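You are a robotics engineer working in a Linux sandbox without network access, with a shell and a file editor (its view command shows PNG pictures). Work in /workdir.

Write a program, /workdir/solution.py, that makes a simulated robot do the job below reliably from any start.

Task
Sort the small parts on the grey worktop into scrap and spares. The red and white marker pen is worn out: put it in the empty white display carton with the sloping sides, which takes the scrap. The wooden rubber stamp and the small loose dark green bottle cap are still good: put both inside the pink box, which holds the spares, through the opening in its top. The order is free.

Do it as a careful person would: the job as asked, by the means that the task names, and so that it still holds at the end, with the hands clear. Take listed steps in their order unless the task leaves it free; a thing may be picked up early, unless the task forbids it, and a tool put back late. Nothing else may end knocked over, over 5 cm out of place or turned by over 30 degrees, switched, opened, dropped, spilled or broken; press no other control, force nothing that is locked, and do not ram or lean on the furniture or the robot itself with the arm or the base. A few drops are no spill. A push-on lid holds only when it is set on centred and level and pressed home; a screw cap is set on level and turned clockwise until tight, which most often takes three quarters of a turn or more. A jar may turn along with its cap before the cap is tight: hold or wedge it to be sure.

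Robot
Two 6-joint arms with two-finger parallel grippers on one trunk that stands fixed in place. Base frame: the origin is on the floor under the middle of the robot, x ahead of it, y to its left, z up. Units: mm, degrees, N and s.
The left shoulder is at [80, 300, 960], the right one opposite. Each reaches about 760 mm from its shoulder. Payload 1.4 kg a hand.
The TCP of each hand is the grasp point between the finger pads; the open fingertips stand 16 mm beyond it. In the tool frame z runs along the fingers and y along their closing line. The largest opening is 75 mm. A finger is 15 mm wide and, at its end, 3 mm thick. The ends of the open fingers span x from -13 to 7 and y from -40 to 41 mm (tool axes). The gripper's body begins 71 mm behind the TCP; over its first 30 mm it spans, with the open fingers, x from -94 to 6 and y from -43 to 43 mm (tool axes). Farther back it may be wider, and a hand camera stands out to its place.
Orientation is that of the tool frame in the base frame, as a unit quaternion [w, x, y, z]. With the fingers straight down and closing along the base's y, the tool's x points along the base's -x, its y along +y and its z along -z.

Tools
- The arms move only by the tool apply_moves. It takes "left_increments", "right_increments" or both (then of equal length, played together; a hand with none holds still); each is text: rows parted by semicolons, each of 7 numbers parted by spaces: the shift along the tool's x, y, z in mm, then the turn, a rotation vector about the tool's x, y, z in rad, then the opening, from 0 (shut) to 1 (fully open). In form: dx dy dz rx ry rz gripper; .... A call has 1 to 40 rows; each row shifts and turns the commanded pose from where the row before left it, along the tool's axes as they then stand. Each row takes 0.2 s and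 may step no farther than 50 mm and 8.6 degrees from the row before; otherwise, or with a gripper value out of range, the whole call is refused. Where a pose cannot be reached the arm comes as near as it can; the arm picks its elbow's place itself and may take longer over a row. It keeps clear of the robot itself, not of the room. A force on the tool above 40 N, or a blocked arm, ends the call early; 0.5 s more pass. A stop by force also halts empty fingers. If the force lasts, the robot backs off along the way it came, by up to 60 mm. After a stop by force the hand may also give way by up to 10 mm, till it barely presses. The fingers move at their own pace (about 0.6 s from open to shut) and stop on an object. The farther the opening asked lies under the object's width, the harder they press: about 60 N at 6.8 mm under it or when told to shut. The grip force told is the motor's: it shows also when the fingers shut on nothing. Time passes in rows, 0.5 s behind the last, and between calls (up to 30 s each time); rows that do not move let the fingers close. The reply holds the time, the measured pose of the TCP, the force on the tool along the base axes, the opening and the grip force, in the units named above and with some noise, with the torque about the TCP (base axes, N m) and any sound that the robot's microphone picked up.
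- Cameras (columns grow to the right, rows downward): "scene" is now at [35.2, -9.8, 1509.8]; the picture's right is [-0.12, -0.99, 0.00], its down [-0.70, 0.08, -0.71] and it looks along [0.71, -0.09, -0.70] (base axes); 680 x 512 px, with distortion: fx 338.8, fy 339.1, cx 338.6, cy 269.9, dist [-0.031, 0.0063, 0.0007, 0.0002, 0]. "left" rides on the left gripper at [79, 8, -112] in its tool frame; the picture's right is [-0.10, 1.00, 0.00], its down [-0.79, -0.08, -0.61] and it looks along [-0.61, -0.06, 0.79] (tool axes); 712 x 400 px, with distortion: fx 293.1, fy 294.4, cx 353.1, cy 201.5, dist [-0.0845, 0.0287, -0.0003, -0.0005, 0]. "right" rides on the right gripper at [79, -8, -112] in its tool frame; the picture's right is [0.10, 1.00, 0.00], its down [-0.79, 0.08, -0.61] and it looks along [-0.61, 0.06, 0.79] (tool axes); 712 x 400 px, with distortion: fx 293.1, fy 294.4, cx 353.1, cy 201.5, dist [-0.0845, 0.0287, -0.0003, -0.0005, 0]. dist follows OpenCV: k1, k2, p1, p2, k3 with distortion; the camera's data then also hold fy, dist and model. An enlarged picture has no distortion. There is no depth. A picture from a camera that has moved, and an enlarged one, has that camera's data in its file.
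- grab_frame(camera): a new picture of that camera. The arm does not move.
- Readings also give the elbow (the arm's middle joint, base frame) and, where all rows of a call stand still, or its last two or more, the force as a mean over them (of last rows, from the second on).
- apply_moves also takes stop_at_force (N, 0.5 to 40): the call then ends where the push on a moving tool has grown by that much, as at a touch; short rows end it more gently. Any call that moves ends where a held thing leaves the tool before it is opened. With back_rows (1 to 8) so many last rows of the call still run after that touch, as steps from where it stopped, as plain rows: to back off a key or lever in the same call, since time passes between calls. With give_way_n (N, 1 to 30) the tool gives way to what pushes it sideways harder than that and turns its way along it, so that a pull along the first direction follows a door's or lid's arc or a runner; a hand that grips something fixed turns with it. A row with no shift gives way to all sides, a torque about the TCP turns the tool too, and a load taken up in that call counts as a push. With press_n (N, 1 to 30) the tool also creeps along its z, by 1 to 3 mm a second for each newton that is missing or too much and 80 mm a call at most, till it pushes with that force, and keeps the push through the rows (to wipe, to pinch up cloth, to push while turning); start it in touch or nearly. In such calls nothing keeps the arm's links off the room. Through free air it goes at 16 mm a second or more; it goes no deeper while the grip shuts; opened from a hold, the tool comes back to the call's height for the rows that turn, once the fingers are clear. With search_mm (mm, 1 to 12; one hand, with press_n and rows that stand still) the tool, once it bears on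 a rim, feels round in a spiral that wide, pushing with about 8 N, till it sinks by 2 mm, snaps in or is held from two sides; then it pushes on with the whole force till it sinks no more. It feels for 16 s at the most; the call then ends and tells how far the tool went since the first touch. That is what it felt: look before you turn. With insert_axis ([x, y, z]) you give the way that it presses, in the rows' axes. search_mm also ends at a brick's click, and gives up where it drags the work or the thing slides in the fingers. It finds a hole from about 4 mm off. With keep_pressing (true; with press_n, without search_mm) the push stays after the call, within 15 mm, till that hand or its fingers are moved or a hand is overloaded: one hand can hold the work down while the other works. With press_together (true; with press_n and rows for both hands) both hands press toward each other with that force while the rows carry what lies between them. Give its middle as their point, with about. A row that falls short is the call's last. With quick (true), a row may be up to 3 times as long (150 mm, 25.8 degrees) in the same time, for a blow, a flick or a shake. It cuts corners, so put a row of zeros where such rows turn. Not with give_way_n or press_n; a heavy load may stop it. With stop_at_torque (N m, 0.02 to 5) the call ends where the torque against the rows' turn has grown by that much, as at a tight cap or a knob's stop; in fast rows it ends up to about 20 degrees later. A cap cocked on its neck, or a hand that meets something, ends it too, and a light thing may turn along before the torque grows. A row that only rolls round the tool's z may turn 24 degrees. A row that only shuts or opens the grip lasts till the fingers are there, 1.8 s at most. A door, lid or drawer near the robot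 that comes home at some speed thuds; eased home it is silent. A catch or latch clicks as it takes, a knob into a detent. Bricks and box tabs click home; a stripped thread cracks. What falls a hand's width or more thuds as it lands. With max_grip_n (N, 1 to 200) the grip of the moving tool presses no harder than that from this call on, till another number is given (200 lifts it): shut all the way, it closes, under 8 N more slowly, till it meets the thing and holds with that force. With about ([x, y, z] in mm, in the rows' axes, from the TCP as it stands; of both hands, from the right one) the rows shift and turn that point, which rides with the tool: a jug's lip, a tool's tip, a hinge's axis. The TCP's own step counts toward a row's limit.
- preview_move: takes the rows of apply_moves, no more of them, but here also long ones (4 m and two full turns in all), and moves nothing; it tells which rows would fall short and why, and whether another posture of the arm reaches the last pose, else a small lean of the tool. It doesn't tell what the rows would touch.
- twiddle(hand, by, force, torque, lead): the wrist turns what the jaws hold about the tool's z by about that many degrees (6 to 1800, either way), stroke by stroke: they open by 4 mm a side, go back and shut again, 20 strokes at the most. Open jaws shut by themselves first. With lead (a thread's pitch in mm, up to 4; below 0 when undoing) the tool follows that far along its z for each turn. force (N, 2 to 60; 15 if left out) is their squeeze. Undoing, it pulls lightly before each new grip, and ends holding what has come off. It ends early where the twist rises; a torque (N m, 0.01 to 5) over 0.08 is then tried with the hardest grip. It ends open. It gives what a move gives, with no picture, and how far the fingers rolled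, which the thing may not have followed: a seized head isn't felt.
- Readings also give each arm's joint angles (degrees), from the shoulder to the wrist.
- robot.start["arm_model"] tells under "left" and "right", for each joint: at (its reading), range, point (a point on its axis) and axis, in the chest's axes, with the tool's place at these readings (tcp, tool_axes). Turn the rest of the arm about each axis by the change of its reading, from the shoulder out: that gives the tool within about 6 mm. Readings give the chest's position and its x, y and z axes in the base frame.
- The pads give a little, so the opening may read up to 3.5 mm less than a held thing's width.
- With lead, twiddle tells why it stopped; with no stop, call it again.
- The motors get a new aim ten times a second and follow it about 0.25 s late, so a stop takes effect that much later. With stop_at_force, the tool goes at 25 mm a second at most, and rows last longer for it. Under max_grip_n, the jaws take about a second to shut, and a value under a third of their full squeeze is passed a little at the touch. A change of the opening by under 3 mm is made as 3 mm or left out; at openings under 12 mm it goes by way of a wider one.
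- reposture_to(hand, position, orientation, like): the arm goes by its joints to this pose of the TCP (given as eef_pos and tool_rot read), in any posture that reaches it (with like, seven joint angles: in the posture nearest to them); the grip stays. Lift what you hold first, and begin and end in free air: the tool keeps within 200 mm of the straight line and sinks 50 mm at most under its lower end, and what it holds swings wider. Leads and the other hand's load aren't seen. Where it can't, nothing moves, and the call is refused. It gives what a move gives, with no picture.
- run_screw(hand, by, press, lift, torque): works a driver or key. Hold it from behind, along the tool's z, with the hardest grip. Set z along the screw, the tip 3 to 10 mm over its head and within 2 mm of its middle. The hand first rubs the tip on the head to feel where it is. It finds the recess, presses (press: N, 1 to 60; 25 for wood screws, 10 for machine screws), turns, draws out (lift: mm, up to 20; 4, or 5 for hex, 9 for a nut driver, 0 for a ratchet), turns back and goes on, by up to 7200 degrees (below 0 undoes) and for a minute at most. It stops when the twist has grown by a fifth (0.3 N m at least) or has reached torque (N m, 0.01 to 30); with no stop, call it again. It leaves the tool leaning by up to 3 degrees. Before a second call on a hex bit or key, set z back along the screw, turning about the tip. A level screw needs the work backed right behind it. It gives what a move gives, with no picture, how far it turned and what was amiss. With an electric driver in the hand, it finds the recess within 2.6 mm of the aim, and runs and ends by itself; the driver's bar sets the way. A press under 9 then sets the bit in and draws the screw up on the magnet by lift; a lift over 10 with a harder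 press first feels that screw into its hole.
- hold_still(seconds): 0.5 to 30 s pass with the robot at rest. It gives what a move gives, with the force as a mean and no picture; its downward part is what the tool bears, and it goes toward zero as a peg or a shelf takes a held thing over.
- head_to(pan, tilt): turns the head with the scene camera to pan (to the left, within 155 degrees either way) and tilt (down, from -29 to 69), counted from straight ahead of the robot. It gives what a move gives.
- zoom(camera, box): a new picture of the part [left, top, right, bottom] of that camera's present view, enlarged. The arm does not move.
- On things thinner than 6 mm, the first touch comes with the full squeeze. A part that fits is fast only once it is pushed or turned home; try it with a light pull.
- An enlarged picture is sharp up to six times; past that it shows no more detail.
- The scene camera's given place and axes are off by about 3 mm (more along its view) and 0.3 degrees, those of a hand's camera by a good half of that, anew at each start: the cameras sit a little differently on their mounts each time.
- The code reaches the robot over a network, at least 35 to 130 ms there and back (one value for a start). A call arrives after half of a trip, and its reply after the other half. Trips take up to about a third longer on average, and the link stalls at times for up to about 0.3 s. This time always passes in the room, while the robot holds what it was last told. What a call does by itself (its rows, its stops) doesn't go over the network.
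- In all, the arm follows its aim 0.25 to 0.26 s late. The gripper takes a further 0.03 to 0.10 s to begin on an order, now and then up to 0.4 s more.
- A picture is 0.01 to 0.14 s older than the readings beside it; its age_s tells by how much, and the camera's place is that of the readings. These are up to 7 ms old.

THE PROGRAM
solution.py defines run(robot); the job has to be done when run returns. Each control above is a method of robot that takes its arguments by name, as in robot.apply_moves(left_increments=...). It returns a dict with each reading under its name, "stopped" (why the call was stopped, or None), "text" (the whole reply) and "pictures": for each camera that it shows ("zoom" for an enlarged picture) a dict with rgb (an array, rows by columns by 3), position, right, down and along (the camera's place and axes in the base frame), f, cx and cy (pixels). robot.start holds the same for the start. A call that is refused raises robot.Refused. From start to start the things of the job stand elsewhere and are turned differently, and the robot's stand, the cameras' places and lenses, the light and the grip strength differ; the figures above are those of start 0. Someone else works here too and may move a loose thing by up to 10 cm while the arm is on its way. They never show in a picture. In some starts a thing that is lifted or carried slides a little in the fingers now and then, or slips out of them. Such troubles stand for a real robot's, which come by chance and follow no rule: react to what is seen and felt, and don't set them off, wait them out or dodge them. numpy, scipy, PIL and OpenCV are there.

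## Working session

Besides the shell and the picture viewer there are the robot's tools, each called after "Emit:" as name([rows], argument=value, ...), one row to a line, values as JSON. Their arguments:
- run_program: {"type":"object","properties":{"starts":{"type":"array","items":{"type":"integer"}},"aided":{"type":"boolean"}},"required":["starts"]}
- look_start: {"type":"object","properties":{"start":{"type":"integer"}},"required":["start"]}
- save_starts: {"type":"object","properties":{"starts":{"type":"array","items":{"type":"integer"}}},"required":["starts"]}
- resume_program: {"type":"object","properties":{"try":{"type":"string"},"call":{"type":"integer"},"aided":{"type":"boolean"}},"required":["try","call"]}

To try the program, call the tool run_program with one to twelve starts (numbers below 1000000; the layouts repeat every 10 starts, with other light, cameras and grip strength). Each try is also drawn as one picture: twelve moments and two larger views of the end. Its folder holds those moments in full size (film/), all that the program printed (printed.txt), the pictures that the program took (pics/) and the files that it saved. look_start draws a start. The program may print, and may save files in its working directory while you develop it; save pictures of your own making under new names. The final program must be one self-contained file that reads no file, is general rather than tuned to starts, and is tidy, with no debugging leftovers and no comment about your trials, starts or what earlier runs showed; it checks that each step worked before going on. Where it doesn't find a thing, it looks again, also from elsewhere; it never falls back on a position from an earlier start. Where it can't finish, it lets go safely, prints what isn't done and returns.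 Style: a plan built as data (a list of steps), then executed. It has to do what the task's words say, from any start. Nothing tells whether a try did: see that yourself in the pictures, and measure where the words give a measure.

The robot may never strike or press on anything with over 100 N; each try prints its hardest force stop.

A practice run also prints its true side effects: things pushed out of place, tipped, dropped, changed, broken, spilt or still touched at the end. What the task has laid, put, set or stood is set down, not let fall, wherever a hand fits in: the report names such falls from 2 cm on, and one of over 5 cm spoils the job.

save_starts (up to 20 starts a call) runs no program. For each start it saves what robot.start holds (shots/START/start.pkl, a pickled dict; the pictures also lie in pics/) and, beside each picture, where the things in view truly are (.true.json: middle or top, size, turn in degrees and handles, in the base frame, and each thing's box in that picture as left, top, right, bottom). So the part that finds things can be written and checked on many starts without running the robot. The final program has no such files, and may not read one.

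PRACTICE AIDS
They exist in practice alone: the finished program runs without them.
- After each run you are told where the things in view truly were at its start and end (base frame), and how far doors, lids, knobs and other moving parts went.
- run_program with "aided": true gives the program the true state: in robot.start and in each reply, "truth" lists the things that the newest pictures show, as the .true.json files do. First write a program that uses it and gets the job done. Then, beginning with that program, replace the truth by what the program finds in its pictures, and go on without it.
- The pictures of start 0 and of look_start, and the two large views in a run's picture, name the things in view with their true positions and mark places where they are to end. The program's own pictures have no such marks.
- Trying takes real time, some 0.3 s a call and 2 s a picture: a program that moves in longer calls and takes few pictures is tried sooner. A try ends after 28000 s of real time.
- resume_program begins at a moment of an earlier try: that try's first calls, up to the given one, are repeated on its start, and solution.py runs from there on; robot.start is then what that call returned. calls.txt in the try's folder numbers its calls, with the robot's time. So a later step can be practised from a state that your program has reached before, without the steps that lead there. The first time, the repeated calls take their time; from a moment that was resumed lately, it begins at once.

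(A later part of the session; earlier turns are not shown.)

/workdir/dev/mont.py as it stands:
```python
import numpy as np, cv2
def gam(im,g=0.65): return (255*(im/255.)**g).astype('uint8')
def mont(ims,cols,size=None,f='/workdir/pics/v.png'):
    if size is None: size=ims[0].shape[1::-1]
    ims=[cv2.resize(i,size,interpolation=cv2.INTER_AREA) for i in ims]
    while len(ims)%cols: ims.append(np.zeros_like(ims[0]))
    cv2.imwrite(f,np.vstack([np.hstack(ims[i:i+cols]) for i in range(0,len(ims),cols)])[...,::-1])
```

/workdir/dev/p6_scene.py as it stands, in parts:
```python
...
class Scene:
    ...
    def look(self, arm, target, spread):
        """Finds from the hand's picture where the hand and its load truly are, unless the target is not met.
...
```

Emit:
run_program(starts=[70,71,72,73,74,75,76,77,78,79])

```text
start 70: the program ran to its end; ended at 442 s after 187 calls; force stops 0; side effects: none; picture: runs/017_start70/film.png
truly, at the start (base frame, mm): rubber stamp middle [438.0, 158.0, 909.0], turned -127.0 degrees; pink sweets box middle [608.0, 73.0, 897.0], turned 104.0 degrees; marker pen middle [433.0, -86.0, 879.0], turned -148.0 degrees; display carton middle [616.0, -218.0, 917.0], turned -83.0 degrees; lid middle [450.0, -226.0, 884.0], turned -90.0 degrees; sponge middle [445.0, 605.0, 956.0]; spray bottle middle [530.0, 510.0, 1075.0], turned 10.0 degrees; spray bottle trigger middle [494.0, 504.0, 1165.0], turned to -0.0 degrees (shut 0.0, open 20.0); microfibre cloth middle [611.0, -562.0, 873.0], its own corners [[434.0, -404.0, 873.0], [455.0, -727.0, 874.0], [777.0, -713.0, 873.0], [757.0, -391.0, 875.0]], 100% lying open; cleaning cupboard drawer middle [587.0, -561.0, 740.0], slid to 0.0 (shut 0.0, open 445.0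); top side unit drawer middle [587.0, -10.0, 744.0], slid to 0.0 (shut 0.0, open 445.0)
truly, at the end (base frame, mm): rubber stamp middle [618.0, 99.0, 913.0], turned -156.0 degrees; pink sweets box middle [605.0, 74.0, 897.0], turned 104.0 degrees; marker pen middle [615.0, -218.0, 882.0], turned -173.0 degrees; display carton middle [616.0, -218.0, 917.0], turned -83.0 degrees; lid middle [565.0, 81.0, 886.0], turned -66.0 degrees; sponge middle [445.0, 605.0, 956.0]; spray bottle trigger middle [494.0, 504.0, 1165.0], turned to -0.0 degrees (shut 0.0, open 20.0); spray bottle middle [530.0, 510.0, 1075.0], turned 10.0 degrees
truly, parts that move: spray bottle trigger turns from 0 (shut) to 20 (open) degrees: -0 at the start, -0 to -0 on the way, -0 at the end; cleaning cupboard drawer slides from 0 (shut) to 445 (open) mm: 0 at the start, 0 to 0 on the way, 0 at the end; top side unit drawer slides from 0 (shut) to 445 (open) mm: 0 at the start, 0 to 0 on the way, 0 at the end; barcode scanner trigger turns from 0 (shut) to 12 (open) degrees: -0 at the start, -0 to -0 on the way, -0 at the end; second side unit drawer slides from 0 (shut) to 445 (open) mm: 0 at the start, 0 to 0 on the way, 0 at the end; third side unit drawer slides from 0 (shut) to 445 (open) mm: 0 at the start, 0 to 0 on the way, 0 at the end

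start 71: the program ran to its end; ended at 419 s after 183 calls; force stops 0; side effects: none; picture: runs/017_start71/film.png
truly, at the start (base frame, mm): rubber stamp middle [549.0, 198.0, 909.0], turned 76.0 degrees; pink sweets box middle [653.0, 51.0, 897.0], turned -93.0 degrees; marker pen middle [466.0, -153.0, 879.0], turned 23.0 degrees; display carton middle [642.0, -214.0, 917.0], turned 29.0 degrees; lid middle [500.0, -239.0, 884.0], turned -90.0 degrees; spray bottle middle [580.0, 510.0, 1075.0], turned 10.0 degrees; microfibre cloth middle [661.0, -562.0, 873.0], its own corners [[484.0, -404.0, 873.0], [505.0, -727.0, 874.0], [827.0, -713.0, 873.0], [807.0, -391.0, 875.0]], 100% lying open; spray bottle trigger middle [544.0, 504.0, 1165.0], turned to -0.0 degrees (shut 0.0, open 20.0); cleaning cupboard drawer middle [637.0, -561.0, 740.0], slid to 0.0 (shut 0.0, open 445.0); top side unit drawer middle [637.0, -10.0, 744.0], slid to 0.0 (shut 0.0, open 445.0); shampoo bottle middle [730.0, 493.0, 1030.0], turned 58.0 degrees; ink pad middle [850.0, -219.0, 878.0], turned -90.0 degrees; barcode scanner trigger middle [797.0, 125.0, 995.0], turned to -0.0 degrees (shut 0.0, open 12.0)
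truly, at the end (base frame, mm): rubber stamp middle [665.0, 32.0, 913.0], turned 9.0 degrees; pink sweets box middle [653.0, 51.0, 897.0], turned -93.0 degrees; marker pen middle [653.0, -228.0, 882.0], turned -25.0 degrees; display carton middle [642.0, -214.0, 917.0], turned 29.0 degrees; sponge middle [495.0, 605.0, 956.0]; spray bottle trigger middle [544.0, 504.0, 1165.0], turned to -0.0 degrees (shut 0.0, open 20.0); spray bottle middle [580.0, 510.0, 1075.0], turned 10.0 degrees
truly, parts that move: spray bottle trigger turns from 0 (shut) to 20 (open) degrees: -0 at the start, -0 to -0 on the way, -0 at the end; cleaning cupboard drawer slides from 0 (shut) to 445 (open) mm: 0 at the start, 0 to 0 on the way, 0 at the end; top side unit drawer slides from 0 (shut) to 445 (open) mm: 0 at the start, 0 to 0 on the way, 0 at the end; barcode scanner trigger turns from 0 (shut) to 12 (open) degrees: -0 at the start, -0 to -0 on the way, -0 at the end; second side unit drawer slides from 0 (shut) to 445 (open) mm: 0 at the start, 0 to 0 on the way, 0 at the end

start 72: the program ran to its end; ended at 429 s after 185 calls; force stops 0; side effects: none; picture: runs/017_start72/film.png
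truly, at the start (base frame, mm): rubber stamp middle [516.0, 201.0, 909.0], turned -93.0 degrees; pink sweets box middle [627.0, 32.0, 897.0], turned -93.0 degrees; marker pen middle [461.0, -3.0, 879.0], turned 1.0 degrees; display carton middle [580.0, -184.0, 917.0], turned -175.0 degrees; lid middle [450.0, -242.0, 884.0], turned -90.0 degrees; sponge middle [445.0, 605.0, 956.0]; spray bottle middle [530.0, 510.0, 1075.0], turned 10.0 degrees; microfibre cloth middle [611.0, -562.0, 873.0], its own corners [[434.0, -404.0, 873.0], [455.0, -727.0, 874.0], [777.0, -713.0, 873.0], [757.0, -391.0, 875.0]], 100% lying open; cleaning cupboard drawer middle [587.0, -561.0, 740.0], slid to 0.0 (shut 0.0, open 445.0); top side unit drawer middle [587.0, -10.0, 744.0], slid to 0.0 (shut 0.0, open 445.0)
truly, at the end (base frame, mm): rubber stamp middle [641.0, 8.0, 913.0], turned -172.0 degrees; pink sweets box middle [626.0, 30.0, 897.0], turned -92.0 degrees; marker pen middle [591.0, -175.0, 882.0], turned -61.0 degrees; display carton middle [580.0, -184.0, 917.0], turned -175.0 degrees; lid middle [592.0, 20.0, 886.0], turned -111.0 degrees; sponge middle [445.0, 605.0, 956.0]; spray bottle trigger middle [494.0, 504.0, 1165.0], turned to -0.0 degrees (shut 0.0, open 20.0); spray bottle middle [530.0, 510.0, 1075.0], turned 10.0 degrees
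truly, parts that move: cleaning cupboard drawer slides from 0 (shut) to 445 (open) mm: 0 at the start, 0 to 0 on the way, 0 at the end; top side unit drawer slides from 0 (shut) to 445 (open) mm: 0 at the start, 0 to 0 on the way, 0 at the end; spray bottle trigger turns from 0 (shut) to 20 (open) degrees: -0 at the start, -0 to -0 on the way, -0 at the end; barcode scanner trigger turns from 0 (shut) to 12 (open) degrees: -0 at the start, -0 to -0 on the way, -0 at the end; second side unit drawer slides from 0 (shut) to 445 (open) mm: 0 at the start, 0 to 0 on the way, 0 at the end; third side unit drawer slides from 0 (shut) to 445 (open) mm: 0 at the start, 0 to 0 on the way, 0 at the end

start 73: the program ran to its end; ended at 575 s after 234 calls; force stops 0; side effects: none; picture: runs/017_start73/film.png
truly, at the start (base frame, mm): rubber stamp middle [548.0, 110.0, 909.0], turned -16.0 degrees; pink sweets box middle [690.0, 43.0, 897.0], turned 93.0 degrees; marker pen middle [516.0, -170.0, 879.0], turned 43.0 degrees; display carton middle [656.0, -279.0, 917.0], turned -4.0 degrees; lid middle [500.0, -310.0, 884.0], turned -90.0 degrees; spray bottle middle [580.0, 460.0, 1075.0], turned 10.0 degrees; top side unit drawer middle [637.0, -60.0, 744.0], slid to 0.0 (shut 0.0, open 445.0); microfibre cloth middle [661.0, -612.0, 873.0], its own corners [[484.0, -454.0, 873.0], [505.0, -777.0, 874.0], [827.0, -763.0, 873.0], [807.0, -441.0, 875.0]], 100% lying open; cleaning cupboard drawer middle [637.0, -611.0, 740.0], slid to 0.0 (shut 0.0, open 445.0); shampoo bottle middle [759.0, 480.0, 1030.0], turned -161.0 degrees; ink pad middle [850.0, -290.0, 878.0], turned -90.0 degrees; second side unit drawer middle [637.0, -60.0, 609.0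], slid to 0.0 (shut 0.0, open 445.0)
truly, at the end (base frame, mm): rubber stamp middle [703.0, 64.0, 913.0], turned -8.0 degrees; pink sweets box middle [690.0, 43.0, 897.0], turned 93.0 degrees; marker pen middle [667.0, -294.0, 882.0], turned -60.0 degrees; display carton middle [656.0, -279.0, 917.0], turned -4.0 degrees; sponge middle [495.0, 555.0, 956.0]; spray bottle trigger middle [544.0, 454.0, 1165.0], turned to -0.0 degrees (shut 0.0, open 20.0); spray bottle middle [580.0, 460.0, 1075.0], turned 10.0 degrees
truly, parts that move: top side unit drawer slides from 0 (shut) to 445 (open) mm: 0 at the start, 0 to 0 on the way, 0 at the end; cleaning cupboard drawer slides from 0 (shut) to 445 (open) mm: 0 at the start, 0 to 0 on the way, 0 at the end; second side unit drawer slides from 0 (shut) to 445 (open) mm: 0 at the start, 0 to 0 on the way, 0 at the end; spray bottle trigger turns from 0 (shut) to 20 (open) degrees: -0 at the start, -0 to -0 on the way, -0 at the end; barcode scanner trigger turns from 0 (shut) to 12 (open) degrees: -0 at the start, -0 to -0 on the way, -0 at the end; third side unit drawer slides from 0 (shut) to 445 (open) mm: 0 at the start, 0 to 0 on the way, 0 at the end

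start 74: the program ran to its end; ended at 418 s after 178 calls; force stops 0; side effects: none; picture: runs/017_start74/film.png
truly, at the start (base frame, mm): rubber stamp middle [444.0, -61.0, 909.0], turned 166.0 degrees; pink sweets box middle [577.0, 36.0, 897.0], turned 167.0 degrees; marker pen middle [473.0, -193.0, 879.0], turned -12.0 degrees; display carton middle [655.0, -176.0, 917.0], turned 158.0 degrees; lid middle [500.0, -273.0, 884.0], turned -90.0 degrees; spray bottle middle [580.0, 510.0, 1075.0], turned 10.0 degrees; microfibre cloth middle [661.0, -562.0, 873.0], its own corners [[484.0, -404.0, 873.0], [505.0, -727.0, 874.0], [827.0, -713.0, 873.0], [807.0, -391.0, 875.0]], 100% lying open; cleaning cupboard drawer middle [637.0, -561.0, 740.0], slid to 0.0 (shut 0.0, open 445.0); shampoo bottle middle [692.0, 533.0, 1030.0], turned -14.0 degrees; top side unit drawer middle [637.0, -10.0, 744.0], slid to 0.0 (shut 0.0, open 445.0); ink pad middle [850.0, -253.0, 878.0], turned -90.0 degrees
truly, at the end (base frame, mm): rubber stamp middle [559.0, 56.0, 913.0], turned -114.0 degrees; pink sweets box middle [577.0, 36.0, 897.0], turned 167.0 degrees; marker pen middle [663.0, -165.0, 882.0], turned 32.0 degrees; display carton middle [655.0, -176.0, 917.0], turned 158.0 degrees; lid middle [565.0, 6.0, 886.0], turned -164.0 degrees; sponge middle [495.0, 605.0, 956.0]; spray bottle trigger middle [544.0, 504.0, 1165.0], turned to -0.0 degrees (shut 0.0, open 20.0); spray bottle middle [580.0, 510.0, 1075.0], turned 10.0 degrees
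truly, parts that move: cleaning cupboard drawer slides from 0 (shut) to 445 (open) mm: 0 at the start, 0 to 0 on the way, 0 at the end; top side unit drawer slides from 0 (shut) to 445 (open) mm: 0 at the start, 0 to 0 on the way, 0 at the end; spray bottle trigger turns from 0 (shut) to 20 (open) degrees: -0 at the start, -0 to -0 on the way, -0 at the end; barcode scanner trigger turns from 0 (shut) to 12 (open) degrees: -0 at the start, -0 to -0 on the way, -0 at the end; second side unit drawer slides from 0 (shut) to 445 (open) mm: 0 at the start, 0 to 0 on the way, 0 at the end

start 75: the program ran to its end; ended at 488 s after 195 calls; force stops 0; side effects: none; picture: runs/017_start75/film.png
truly, at the start (base frame, mm): rubber stamp middle [527.0, 287.0, 909.0], turned -82.0 degrees; pink sweets box middle [655.0, 232.0, 897.0], turned -12.0 degrees; marker pen middle [451.0, 39.0, 879.0], turned 119.0 degrees; display carton middle [653.0, 38.0, 917.0], turned -72.0 degrees; lid middle [500.0, -70.0, 884.0], turned -90.0 degrees; sponge middle [495.0, 655.0, 956.0]; microfibre cloth middle [661.0, -512.0, 873.0], its own corners [[484.0, -354.0, 873.0], [505.0, -677.0, 874.0], [827.0, -663.0, 873.0], [807.0, -341.0, 875.0]], 100% lying open; cleaning cupboard drawer middle [637.0, -511.0, 740.0], slid to 0.0 (shut 0.0, open 445.0); spray bottle middle [580.0, 560.0, 1075.0], turned 10.0 degrees; spray bottle trigger middle [544.0, 554.0, 1165.0], turned to -0.0 degrees (shut 0.0, open 20.0); top side unit drawer middle [637.0, 40.0, 744.0], slid to 0.0 (shut 0.0, open 445.0)
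truly, at the end (base frame, mm): rubber stamp middle [718.0, 190.0, 913.0], turned -101.0 degrees; pink sweets box middle [699.0, 210.0, 897.0], turned -10.0 degrees; marker pen middle [641.0, 39.0, 881.0], turned -138.0 degrees; display carton middle [654.0, 38.0, 917.0], turned -72.0 degrees; lid middle [755.0, 227.0, 886.0], turned 110.0 degrees; sponge middle [495.0, 655.0, 956.0]; spray bottle trigger middle [544.0, 554.0, 1165.0], turned to -0.0 degrees (shut 0.0, open 20.0); spray bottle middle [580.0, 560.0, 1075.0], turned 10.0 degrees
truly, parts that move: cleaning cupboard drawer slides from 0 (shut) to 445 (open) mm: 0 at the start, 0 to 0 on the way, 0 at the end; spray bottle trigger turns from 0 (shut) to 20 (open) degrees: -0 at the start, -0 to -0 on the way, -0 at the end; top side unit drawer slides from 0 (shut) to 445 (open) mm: 0 at the start, 0 to 0 on the way, 0 at the end; barcode scanner trigger turns from 0 (shut) to 12 (open) degrees: -0 at the start, -0 to -0 on the way, -0 at the end; second side unit drawer slides from 0 (shut) to 445 (open) mm: 0 at the start, 0 to 0 on the way, 0 at the end; third side unit drawer slides from 0 (shut) to 445 (open) mm: 0 at the start, 0 to 0 on the way, 0 at the end

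start 76: the program ran to its end; ended at 512 s after 202 calls; force stops 0; side effects: none; picture: runs/017_start76/film.png
truly, at the start (base frame, mm): rubber stamp middle [453.0, 268.0, 909.0], turned -70.0 degrees; pink sweets box middle [605.0, 269.0, 897.0], turned 105.0 degrees; marker pen middle [541.0, 59.0, 879.0], turned -75.0 degrees; display carton middle [660.0, 13.0, 917.0], turned 0.0 degrees; lid middle [500.0, -67.0, 884.0], turned -90.0 degrees; microfibre cloth middle [661.0, -512.0, 873.0], its own corners [[484.0, -354.0, 873.0], [505.0, -677.0, 874.0], [827.0, -663.0, 873.0], [807.0, -341.0, 875.0]], 100% lying open; cleaning cupboard drawer middle [637.0, -511.0, 740.0], slid to 0.0 (shut 0.0, open 445.0); spray bottle middle [580.0, 560.0, 1075.0], turned 10.0 degrees; sponge middle [495.0, 655.0, 956.0]; top side unit drawer middle [637.0, 40.0, 744.0], slid to 0.0 (shut 0.0, open 445.0); spray bottle trigger middle [544.0, 554.0, 1165.0], turned to -0.0 degrees (shut 0.0, open 20.0)
truly, at the end (base frame, mm): rubber stamp middle [611.0, 296.0, 913.0], turned -154.0 degrees; pink sweets box middle [605.0, 269.0, 897.0], turned 104.0 degrees; marker pen middle [676.0, 29.0, 881.0], turned -69.0 degrees; display carton middle [660.0, 13.0, 917.0], turned 0.0 degrees; lid middle [563.0, 277.0, 888.0], turned -33.0 degrees; sponge middle [495.0, 655.0, 956.0]; spray bottle trigger middle [544.0, 554.0, 1165.0], turned to -0.0 degrees (shut 0.0, open 20.0); spray bottle middle [580.0, 560.0, 1075.0], turned 10.0 degrees
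truly, parts that move: cleaning cupboard drawer slides from 0 (shut) to 445 (open) mm: 0 at the start, 0 to 0 on the way, 0 at the end; top side unit drawer slides from 0 (shut) to 445 (open) mm: 0 at the start, 0 to 0 on the way, 0 at the end; spray bottle trigger turns from 0 (shut) to 20 (open) degrees: -0 at the start, -0 to -0 on the way, -0 at the end; barcode scanner trigger turns from 0 (shut) to 12 (open) degrees: -0 at the start, -0 to -0 on the way, -0 at the end; second side unit drawer slides from 0 (shut) to 445 (open) mm: 0 at the start, 0 to 0 on the way, 0 at the end; third side unit drawer slides from 0 (shut) to 445 (open) mm: 0 at the start, 0 to 0 on the way, 0 at the end

start 77: the program ran to its end; ended at 480 s after 232 calls; force stops 0; side effects: none; picture: runs/017_start77/film.png
truly, at the start (base frame, mm): rubber stamp middle [511.0, 265.0, 909.0], turned -63.0 degrees; pink sweets box middle [581.0, 102.0, 897.0], turned 126.0 degrees; marker pen middle [451.0, 171.0, 879.0], turned 98.0 degrees; display carton middle [645.0, -123.0, 917.0], turned 75.0 degrees; lid middle [500.0, -126.0, 884.0], turned -90.0 degrees; sponge middle [495.0, 605.0, 956.0]; spray bottle middle [580.0, 510.0, 1075.0], turned 10.0 degrees; spray bottle trigger middle [544.0, 504.0, 1165.0], turned to -0.0 degrees (shut 0.0, open 20.0); microfibre cloth middle [661.0, -562.0, 873.0], its own corners [[484.0, -404.0, 873.0], [505.0, -727.0, 874.0], [827.0, -713.0, 873.0], [807.0, -391.0, 875.0]], 100% lying open; cleaning cupboard drawer middle [637.0, -561.0, 740.0], slid to 0.0 (shut 0.0, open 445.0); top side unit drawer middle [637.0, -10.0, 744.0], slid to 0.0 (shut 0.0, open 445.0)
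truly, at the end (base frame, mm): rubber stamp middle [588.0, 134.0, 913.0], turned -135.0 degrees; pink sweets box middle [582.0, 102.0, 897.0], turned 126.0 degrees; marker pen middle [644.0, -109.0, 882.0], turned 177.0 degrees; display carton middle [645.0, -123.0, 917.0], turned 75.0 degrees; lid middle [548.0, 104.0, 888.0], turned -101.0 degrees; sponge middle [495.0, 605.0, 956.0]; spray bottle trigger middle [544.0, 504.0, 1165.0], turned to -0.0 degrees (shut 0.0, open 20.0); spray bottle middle [580.0, 510.0, 1075.0], turned 10.0 degrees
truly, parts that move: spray bottle trigger turns from 0 (shut) to 20 (open) degrees: -0 at the start, -0 to -0 on the way, -0 at the end; cleaning cupboard drawer slides from 0 (shut) to 445 (open) mm: 0 at the start, 0 to 0 on the way, 0 at the end; top side unit drawer slides from 0 (shut) to 445 (open) mm: 0 at the start, 0 to 0 on the way, 0 at the end; barcode scanner trigger turns from 0 (shut) to 12 (open) degrees: -0 at the start, -0 to -0 on the way, -0 at the end; second side unit drawer slides from 0 (shut) to 445 (open) mm: 0 at the start, 0 to 0 on the way, 0 at the end; third side unit drawer slides from 0 (shut) to 445 (open) mm: 0 at the start, 0 to 0 on the way, 0 at the end

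start 78: the program ran to its end; ended at 482 s after 204 calls; force stops 0; side effects: none; picture: runs/017_start78/film.png
truly, at the start (base frame, mm): rubber stamp middle [449.0, 132.0, 909.0], turned -104.0 degrees; pink sweets box middle [585.0, 85.0, 897.0], turned 36.0 degrees; marker pen middle [457.0, -25.0, 879.0], turned -95.0 degrees; display carton middle [599.0, -169.0, 917.0], turned -4.0 degrees; lid middle [450.0, -228.0, 884.0], turned -90.0 degrees; spray bottle middle [530.0, 560.0, 1075.0], turned 10.0 degrees; top side unit drawer middle [587.0, 40.0, 744.0], slid to 0.0 (shut 0.0, open 445.0); microfibre cloth middle [611.0, -512.0, 873.0], its own corners [[434.0, -354.0, 873.0], [455.0, -677.0, 874.0], [777.0, -663.0, 873.0], [757.0, -341.0, 875.0]], 100% lying open; cleaning cupboard drawer middle [587.0, -511.0, 740.0], slid to 0.0 (shut 0.0, open 445.0); barcode scanner trigger middle [747.0, 136.0, 995.0], turned to -0.0 degrees (shut 0.0, open 12.0); shampoo bottle middle [696.0, 549.0, 1030.0], turned -91.0 degrees; barcode scanner middle [780.0, 142.0, 966.0], turned -80.0 degrees; second side unit drawer middle [587.0, 40.0, 609.0], slid to 0.0 (shut 0.0, open 445.0)
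truly, at the end (base frame, mm): rubber stamp middle [646.0, 25.0, 913.0], turned -63.0 degrees; pink sweets box middle [617.0, 26.0, 897.0], turned 36.0 degrees; marker pen middle [620.0, -173.0, 882.0], turned -106.0 degrees; display carton middle [599.0, -169.0, 917.0], turned -4.0 degrees; lid middle [622.0, 68.0, 888.0], turned -59.0 degrees; sponge middle [445.0, 655.0, 956.0]; spray bottle middle [530.0, 560.0, 1075.0], turned 10.0 degrees; spray bottle trigger middle [494.0, 554.0, 1165.0], turned to -0.0 degrees (shut 0.0, open 20.0); microfibre cloth middle [611.0, -512.0, 873.0], its own corners [[434.0, -354.0, 873.0], [455.0, -677.0, 874.0], [777.0, -663.0, 873.0], [757.0, -341.0, 875.0]], 100% lying open
truly, parts that move: top side unit drawer slides from 0 (shut) to 445 (open) mm: 0 at the start, 0 to 0 on the way, 0 at the end; cleaning cupboard drawer slides from 0 (shut) to 445 (open) mm: 0 at the start, 0 to 0 on the way, 0 at the end; barcode scanner trigger turns from 0 (shut) to 12 (open) degrees: -0 at the start, -0 to -0 on the way, -0 at the end; second side unit drawer slides from 0 (shut) to 445 (open) mm: 0 at the start, 0 to 0 on the way, 0 at the end; spray bottle trigger turns from 0 (shut) to 20 (open) degrees: -0 at the start, -0 to -0 on the way, -0 at the end; third side unit drawer slides from 0 (shut) to 445 (open) mm: 0 at the start, 0 to 0 on the way, 0 at the end

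start 79: the program ran to its end; ended at 488 s after 206 calls; force stops 0; side effects: none; picture: runs/017_start79/film.png
truly, at the start (base frame, mm): rubber stamp middle [406.0, 147.0, 909.0], turned 153.0 degrees; pink sweets box middle [589.0, 156.0, 897.0], turned -32.0 degrees; marker pen middle [482.0, -30.0, 879.0], turned 87.0 degrees; display carton middle [608.0, -202.0, 917.0], turned 69.0 degrees; lid middle [450.0, -223.0, 884.0], turned -90.0 degrees; spray bottle middle [530.0, 510.0, 1075.0], turned 10.0 degrees; sponge middle [445.0, 605.0, 956.0]; spray bottle trigger middle [494.0, 504.0, 1165.0], turned to -0.0 degrees (shut 0.0, open 20.0); microfibre cloth middle [611.0, -562.0, 873.0], its own corners [[434.0, -404.0, 873.0], [455.0, -727.0, 874.0], [777.0, -713.0, 873.0], [757.0, -391.0, 875.0]], 100% lying open; cleaning cupboard drawer middle [587.0, -561.0, 740.0], slid to 0.0 (shut 0.0, open 445.0); top side unit drawer middle [587.0, -10.0, 744.0], slid to 0.0 (shut 0.0, open 445.0); shampoo bottle middle [697.0, 480.0, 1030.0], turned -100.0 degrees
truly, at the end (base frame, mm): rubber stamp middle [610.0, 161.0, 913.0], turned -132.0 degrees; pink sweets box middle [589.0, 156.0, 897.0], turned -32.0 degrees; marker pen middle [604.0, -199.0, 882.0], turned 15.0 degrees; display carton middle [608.0, -202.0, 917.0], turned 69.0 degrees; lid middle [591.0, 112.0, 886.0], turned -22.0 degrees; sponge middle [445.0, 605.0, 956.0]; spray bottle trigger middle [494.0, 504.0, 1165.0], turned to -0.0 degrees (shut 0.0, open 20.0); spray bottle middle [530.0, 510.0, 1075.0], turned 10.0 degrees
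truly, parts that move: spray bottle trigger turns from 0 (shut) to 20 (open) degrees: -0 at the start, -0 to -0 on the way, -0 at the end; cleaning cupboard drawer slides from 0 (shut) to 445 (open) mm: 0 at the start, 0 to 0 on the way, 0 at the end; top side unit drawer slides from 0 (shut) to 445 (open) mm: 0 at the start, 0 to 0 on the way, 0 at the end; barcode scanner trigger turns from 0 (shut) to 12 (open) degrees: -0 at the start, -0 to -0 on the way, -0 at the end; second side unit drawer slides from 0 (shut) to 445 (open) mm: 0 at the start, 0 to 0 on the way, 0 at the end; third side unit drawer slides from 0 (shut) to 445 (open) mm: 0 at the start, 0 to 0 on the way, 0 at the end
```

```bash
cd /workdir && python3 dev/s.py 017 | cut -c1-330; cat runs/017_start7[13]/printed.txt; grep -h survey runs/017_start7[13]/log.txt | cut -c1-260
```

```text
017_start70 
   pen r c0.8: w15.6 low5.5 
   stamp l c2.2: w30.0 low3.2 
   cap l c13.4: w22.8 miss[-1.4, 1.3, -3.3] low18.1
017_start71 
   pen r c14.4: w16.8 L5(car 0.57/199 c0.53) low9.2 
   stamp l c4.4: w30.1 miss[1.0, 0.1, 2.2] low5.9 
   cap r c32.2: w23.0 miss[-0.4, -0.1, 2.2] low27.1
017_start72 
   pen r c6.9: miss[1.5, 1.6, 2.1] w15.8 low4.4 
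   stamp l c4.7: w30.0 L15(box 0.49/154 c0.59) low5.5 
   cap r c20.4: w23.0 low18.2
017_start73 
   pen r c9.9: w15.6 low5.4 
   stamp l c5.2: w29.9 miss[-0.7, 0.4, -3.4] low13.6 
   cap r>None c43.2: w23.0 low1.0 
   cap l c26.4: w23.0 miss[2.5, 0.3, -0.8] low18.1
017_start74 
   stamp l c2.7: w30.0 L8[load 0.49/63 [-1.8 0. 0.9 -1. 20.7 0.5]] low2.7 
   pen r c14.4: w15.7 low11.4 
   cap r c13.5: w23.2 miss[0.7, 0.6, 2.5] low19.2
017_start75 
   stamp l c2.0: w30.1 L5FAIL(box 0.23/108 c0.60) <<pink box is not where it was>> 
   stamp l c9.0: L7(box 0.57/70 c0.98) low3.9 box=1.60 
   pen l c8.0: w15.6 L14[load 0.96/97 [ 0.9 -0.6 -4.2 0.1 -0.3 -0.3]] miss[1.5, -0.8, 2.3] low1.2 box=1.59 
   cap l c27.5: w23.0 low28.8 box=1.57
017_start76 
   pen l c29.6: L1FAIL(pen 0.10/184 c-0.14) <<marker pen is not where it was>> 
   stamp l c3.5: w30.1 L9[load 0.72/82 [-3.3 -0.2 2.2 -3.4 22.7 5. ]] low2.9 
   pen l c25.3: w19.2 miss[2.4, -0.9, 1.5] low16.5 
   cap l c11.0: w22.9 low16.6
017_start77 
   pen l>None c32.0: w16.0 low-0.8 
   pen r c14.3: w15.7 low8.6 
   stamp l c2.6: w30.2 miss[0.7, -0.7, 3.8] low2.4 
   cap l c11.1: w22.7 low15.8 cap=1.57
017_start78 
   pen r c5.6: w15.6 L5FAIL(car 0.42/191 c0.75) <<white carton is not where it was>> 
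   pen r c3.4: low6.8 
   stamp l c2.5: w30.0 L14[load 0.68/157 [-1.9 0.5 0.4 0.5 3.9 -0.8]] L15[load 0.82/160 [ 2.2 -0.6 -0.9 0.4 -4.1 1.1]] low6.3 
   cap r c23.4: w22.8 low20.1 cap=1.45
017_start79 
   stamp l c2.9: L4(sta 0.57/184 c0.69) w30.0 L8[load 0.74/35 [-0.5 0.2 -0.2 1. 8.8 -1. ]] low0.6 
   pen r c6.9: w15.6 L14FAIL(car 0.31/46 c0.72) <<white carton is not where it was>> 
   pen r c7.4: miss[1.5, 0.4, 2.5] L18(car 0.46/107 c0.37) low17.0 
   cap l c9.7: w23.0 low15.8 cap=1.25
  survey box [654.  55. 870.] -93 up1.0 1.89 | carton [ 644. -210.  870.] 29 up1.0 1.60 | stamp [549. 201. 870.] 76 up1.0 1.92 | cap [ 501. -234.  870.] -6 up1.0 1.90 | pen [ 465. -147.  879.] 23 up1.0 1.92 missing []
  survey box [654.  55. 870.] -93 up1.0 1.89 | carton [ 644. -210.  870.] 29 up1.0 1.44 | stamp [549. 201. 870.] 76 up1.0 1.91 | cap [ 501. -234.  870.] -17 up1.0 1.90 | pen [ 653. -221.  882.] -25 up1.0 1.88 missing []
  survey box [654.  55. 870.] -93 up1.0 1.74 | carton [ 644. -210.  870.] 29 up1.0 1.46 | stamp [669.  36. 870.] 8 up1.0 1.77 | cap [ 501. -234.  870.] -24 up1.0 1.92 | pen [ 653. -221.  882.] -25 up1.0 1.87 missing []
  survey box [654.  55. 870.] -93 up1.0 1.74 | carton [ 644. -210.  870.] 29 up1.0 1.43 | stamp [669.  36. 870.] 9 up1.0 1.76 | cap [632.  39. 874.] -18 up1.0 0.00 | pen [ 653. -222.  882.] -25 up1.0 1.88 missing []
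  survey box [695.  41. 870.] 92 up1.0 1.82 | carton [ 661. -285.  870.] -4 up1.0 1.65 | stamp [552. 108. 870.] 164 up1.0 1.90 | cap [ 504. -314.  870.] 1 up1.0 1.93 | pen [ 518. -172.  879.] 42 up1.0 1.89 missing []
  survey box [695.  41. 870.] 92 up1.0 1.81 | carton [ 661. -285.  870.] -4 up1.0 1.47 | stamp [552. 108. 870.] 164 up1.0 1.90 | cap [ 504. -314.  870.] 8 up1.0 1.94 | pen [ 676. -301.  879.] -60 up1.0 1.78 missing []
  survey box [695.  41. 870.] 92 up1.0 1.69 | carton [ 662. -285.  870.] -5 up1.0 1.49 | stamp [711.  63. 870.] -9 up1.0 1.82 | cap [ 504. -314.  870.] 9 up1.0 1.94 | pen [ 676. -301.  879.] -60 up1.0 1.79 missing []
  survey box [695.  41. 870.] 92 up1.0 1.69 | carton [ 662. -285.  870.] -5 up1.0 1.49 | stamp [711.  63. 870.] -9 up1.0 1.80 | cap [509. -96. 870.] -11 up1.0 1.96 | pen [ 676. -301.  879.] -60 up1.0 1.79 missing []
  survey box [695.  40. 870.] 92 up1.0 1.70 | carton [ 661. -285.  870.] -5 up1.0 1.49 | stamp [712.  62. 870.] 171 up1.0 1.79 | cap [671.  66. 874.] 32 up1.0 0.05 | pen [ 676. -301.  879.] -60 up1.0 1.79 missing []
```

View /workdir/runs/017_start73/film.png

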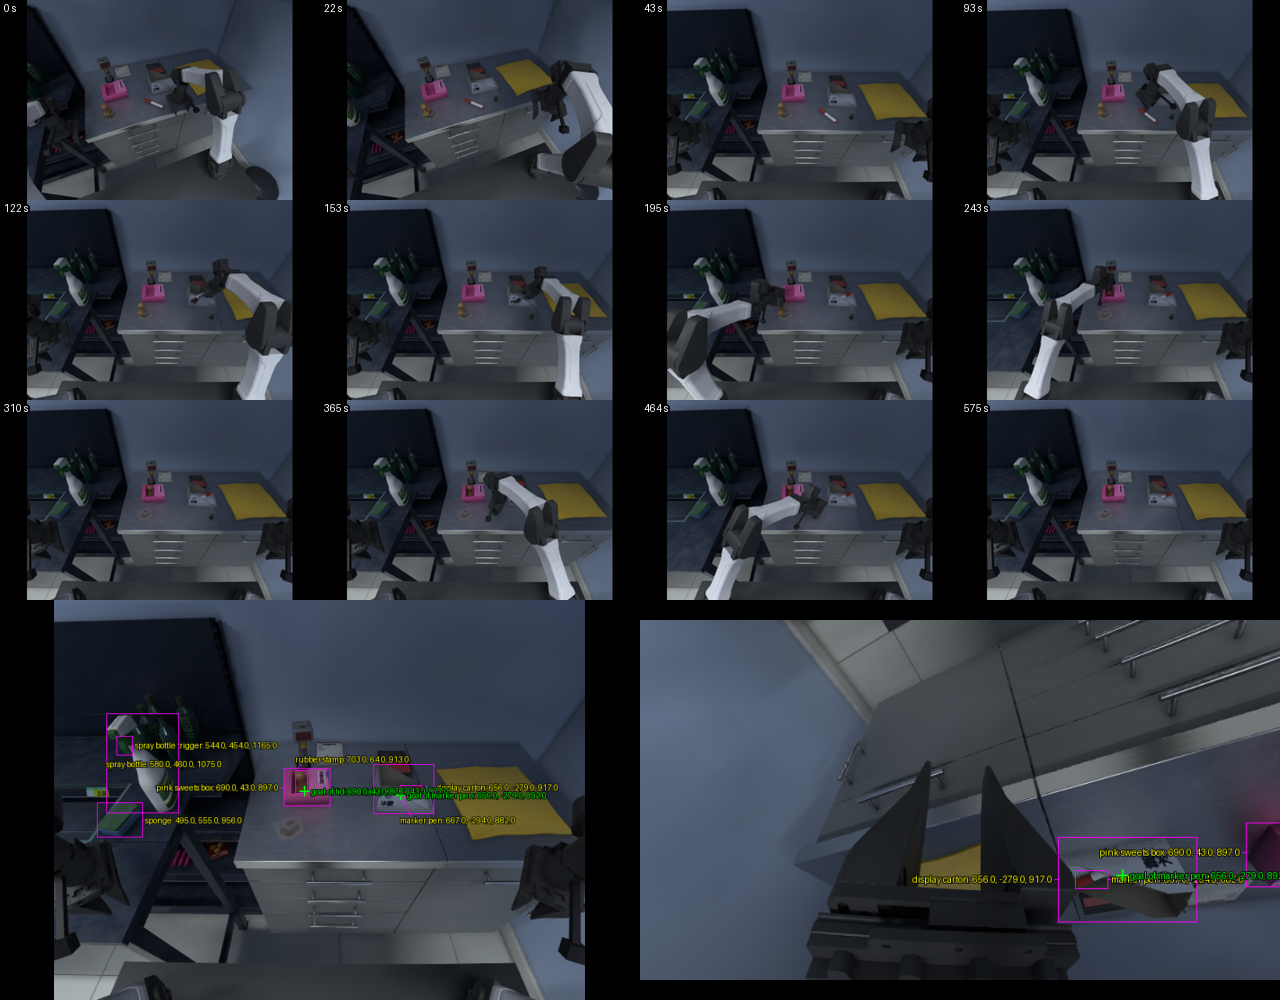

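```bash
cd /workdir && cat dev/m.py dev/rl.py; grep -E "look (4|5|6|7) " runs/017_start78/log.txt | cut -c1-250; grep -E "look (13|14|15|16|17|18) " runs/017_start79/log.txt | cut -c1-250; python3 - <<'E'
import cv2,numpy as np,glob
fs=['runs/017_start78/look05.jpg','runs/017_start79/look14.jpg','runs/017_start79/look18.jpg','runs/017_start71/look05.jpg']
fs+=[sorted(glob.glob(f'runs/017_start{s}/look[0-9]*.jpg'))[-1] for s in (71,73)]
ims=[cv2.imread(f) for f in fs]
cv2.imwrite('pics/v.png',np.vstack([np.hstack(ims[i:i+2]) for i in (0,2,4)]))
E
```

```text
import sys,glob,cv2; sys.path.insert(0,'/workdir/dev')
from mont import *
d=sys.argv[1]; ims=[cv2.imread(f'{d}/look{int(k):02d}.jpg')[...,::-1] for k in sys.argv[2:]]
mont(ims,2 if len(ims)>1 else 1)
"""replay of logged hand looks"""
import sys,pickle,types,glob,os
exec(''.join(open(f'/workdir/dev/{f}.py').read() for f in ['p1_geom','p2_shapes','p3_see','p4_arm','p5_plan','p6_scene']))
np.set_printoptions(suppress=True,precision=1,linewidth=200)
BY={s.name:s for s in SHAPES}
def desc(T):
    z = T[:3, 2]; return '%s tilt %.1f az %.1f yz %.1f' % (T[:3, 3].round(1), np.degrees(np.arccos(-z[2])), np.degrees(np.arctan2(z[1], z[0])), np.degrees(np.arcsin(T[2, 1])))
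START=pickle.load(open('/workdir/shots/0/start.pkl','rb'))
def setup(l,width=None):
    robot=types.SimpleNamespace(start=START,grab_frame=lambda camera:l['reply'])
    arm=Arm(robot,l['side']); sc=Scene(robot)
    arm.offset,arm.twist,arm.grip,arm.mount,arm.grey=l['offset'],l['twist'],l['grip'],l['mount'],l['grey']
    arm.holding=BY.get(l['holding']); sc.things={BY[k]:v.copy() for k,v in l['things'].items()}
    t=BY.get(l['target'])
    arm.width=l.get('width') or (PARTS[arm.holding].width-1 if arm.holding else PARTS[t].open_to_take)
    return sc,arm,t
  look 4 right marker pen True [456.7 -37.9 887.9] tilt 30 az 84 yz 0 step [-0.2  0.   0.5  0.1 -0.   0. ] box 0.41/147 c-0.08 car 0.75/24 c0.03 sta 0.99/120 c0.75 pen 0.93/185 c0.91 
  look 5 right white carton False [ 604.5 -220.   911. ] tilt 32 az 52 yz -13 step [-1.9 -2.2 -6.8  2.6 -0.3  0.2] car 0.42/191 c0.75 sta 0.98/48 c0.74 load 0.99/85 [ 0.8  0.  -0.6  0.2 -1.5  0.4]
  look 6 right white carton True [ 602.3 -218.9  906.9] tilt 34 az 54 yz -12 step [-1.6  3.6 -4.9  1.6  0.6  0.4] car 0.64/202 c0.50 sta 1.00/80 c0.80 load 1.00/85 [ 0. -0. -0. -0. -0.  0.]
  look 7 right white carton True [ 617.8 -185.   975.3] tilt 36 az 49 yz -17 step [ 0.3 -0.6 -0.8 -0.1 -0.4 -0. ] car 0.82/160 c0.74 sta 0.97/185 c0.78 load 1.00/84 [ 0.4 -0.3 -1.2  0.   0.3 -0.1]
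  look 13 right white carton True [ 529.8 -159.7  997.5] tilt 29 az -6 yz 13 step [-3.7  8.   1.3  1.   2.5  1. ] car 0.73/231 c0.55 cap 1.00/26 c0.86 load 0.98/98 [-0.2  0.4 -0.6  0.1 -0.1  0.5]
  look 14 right white carton False [ 616.6 -205.8  919.7] tilt 31 az -10 yz 14 step [ 0.3 -2.2 -1.8  0.2 -0.6  0. ] car 0.31/46 c0.72 load 0.00/2 [0. 0. 0. 0. 0. 0.]
  look 15 right white carton True [ 527.5 -167.1  995.1] tilt 32 az -9 yz 14 step [ 1.8 -2.6 -2.5 -0.1  0.   0.2] car 0.82/220 c0.52 cap 1.00/22 c0.92 load 0.96/101 [ 0.2  0.1  0.  -0.2 -0.1 -0.3]
  look 16 right white carton True [ 601.6 -204.4  995.7] tilt 36 az 16 yz 0 step [-1.2 -0.6  0.6  1.3 -1.5  0.7] box 0.83/130 c0.34 car 0.86/143 c0.36 sta 0.80/44 c0.40 load 0.96/100 [-0.1  0.   0.5 -0.  -0.4  0. ]
  look 17 right white carton True [ 604.2 -206.1  917.8] tilt 30 az 15 yz 0 step [ 1.1 -0.4  0.4  0.3  0.  -0.3] box 0.88/69 c0.28 car 0.67/148 c0.38 load 1.00/15 [ 0.1  0.  -0.1 -0.2  0.5 -0.1]
  look 18 right white carton True [ 605.1 -203.8  906.9] tilt 30 az 15 yz 0 step [ 0.3 -0.2 -1.   0.   0.2 -0.1] box 0.83/68 c-0.04 car 0.46/107 c0.37 load 0.00/0 [0. 0. 0. 0. 0. 0.]
```

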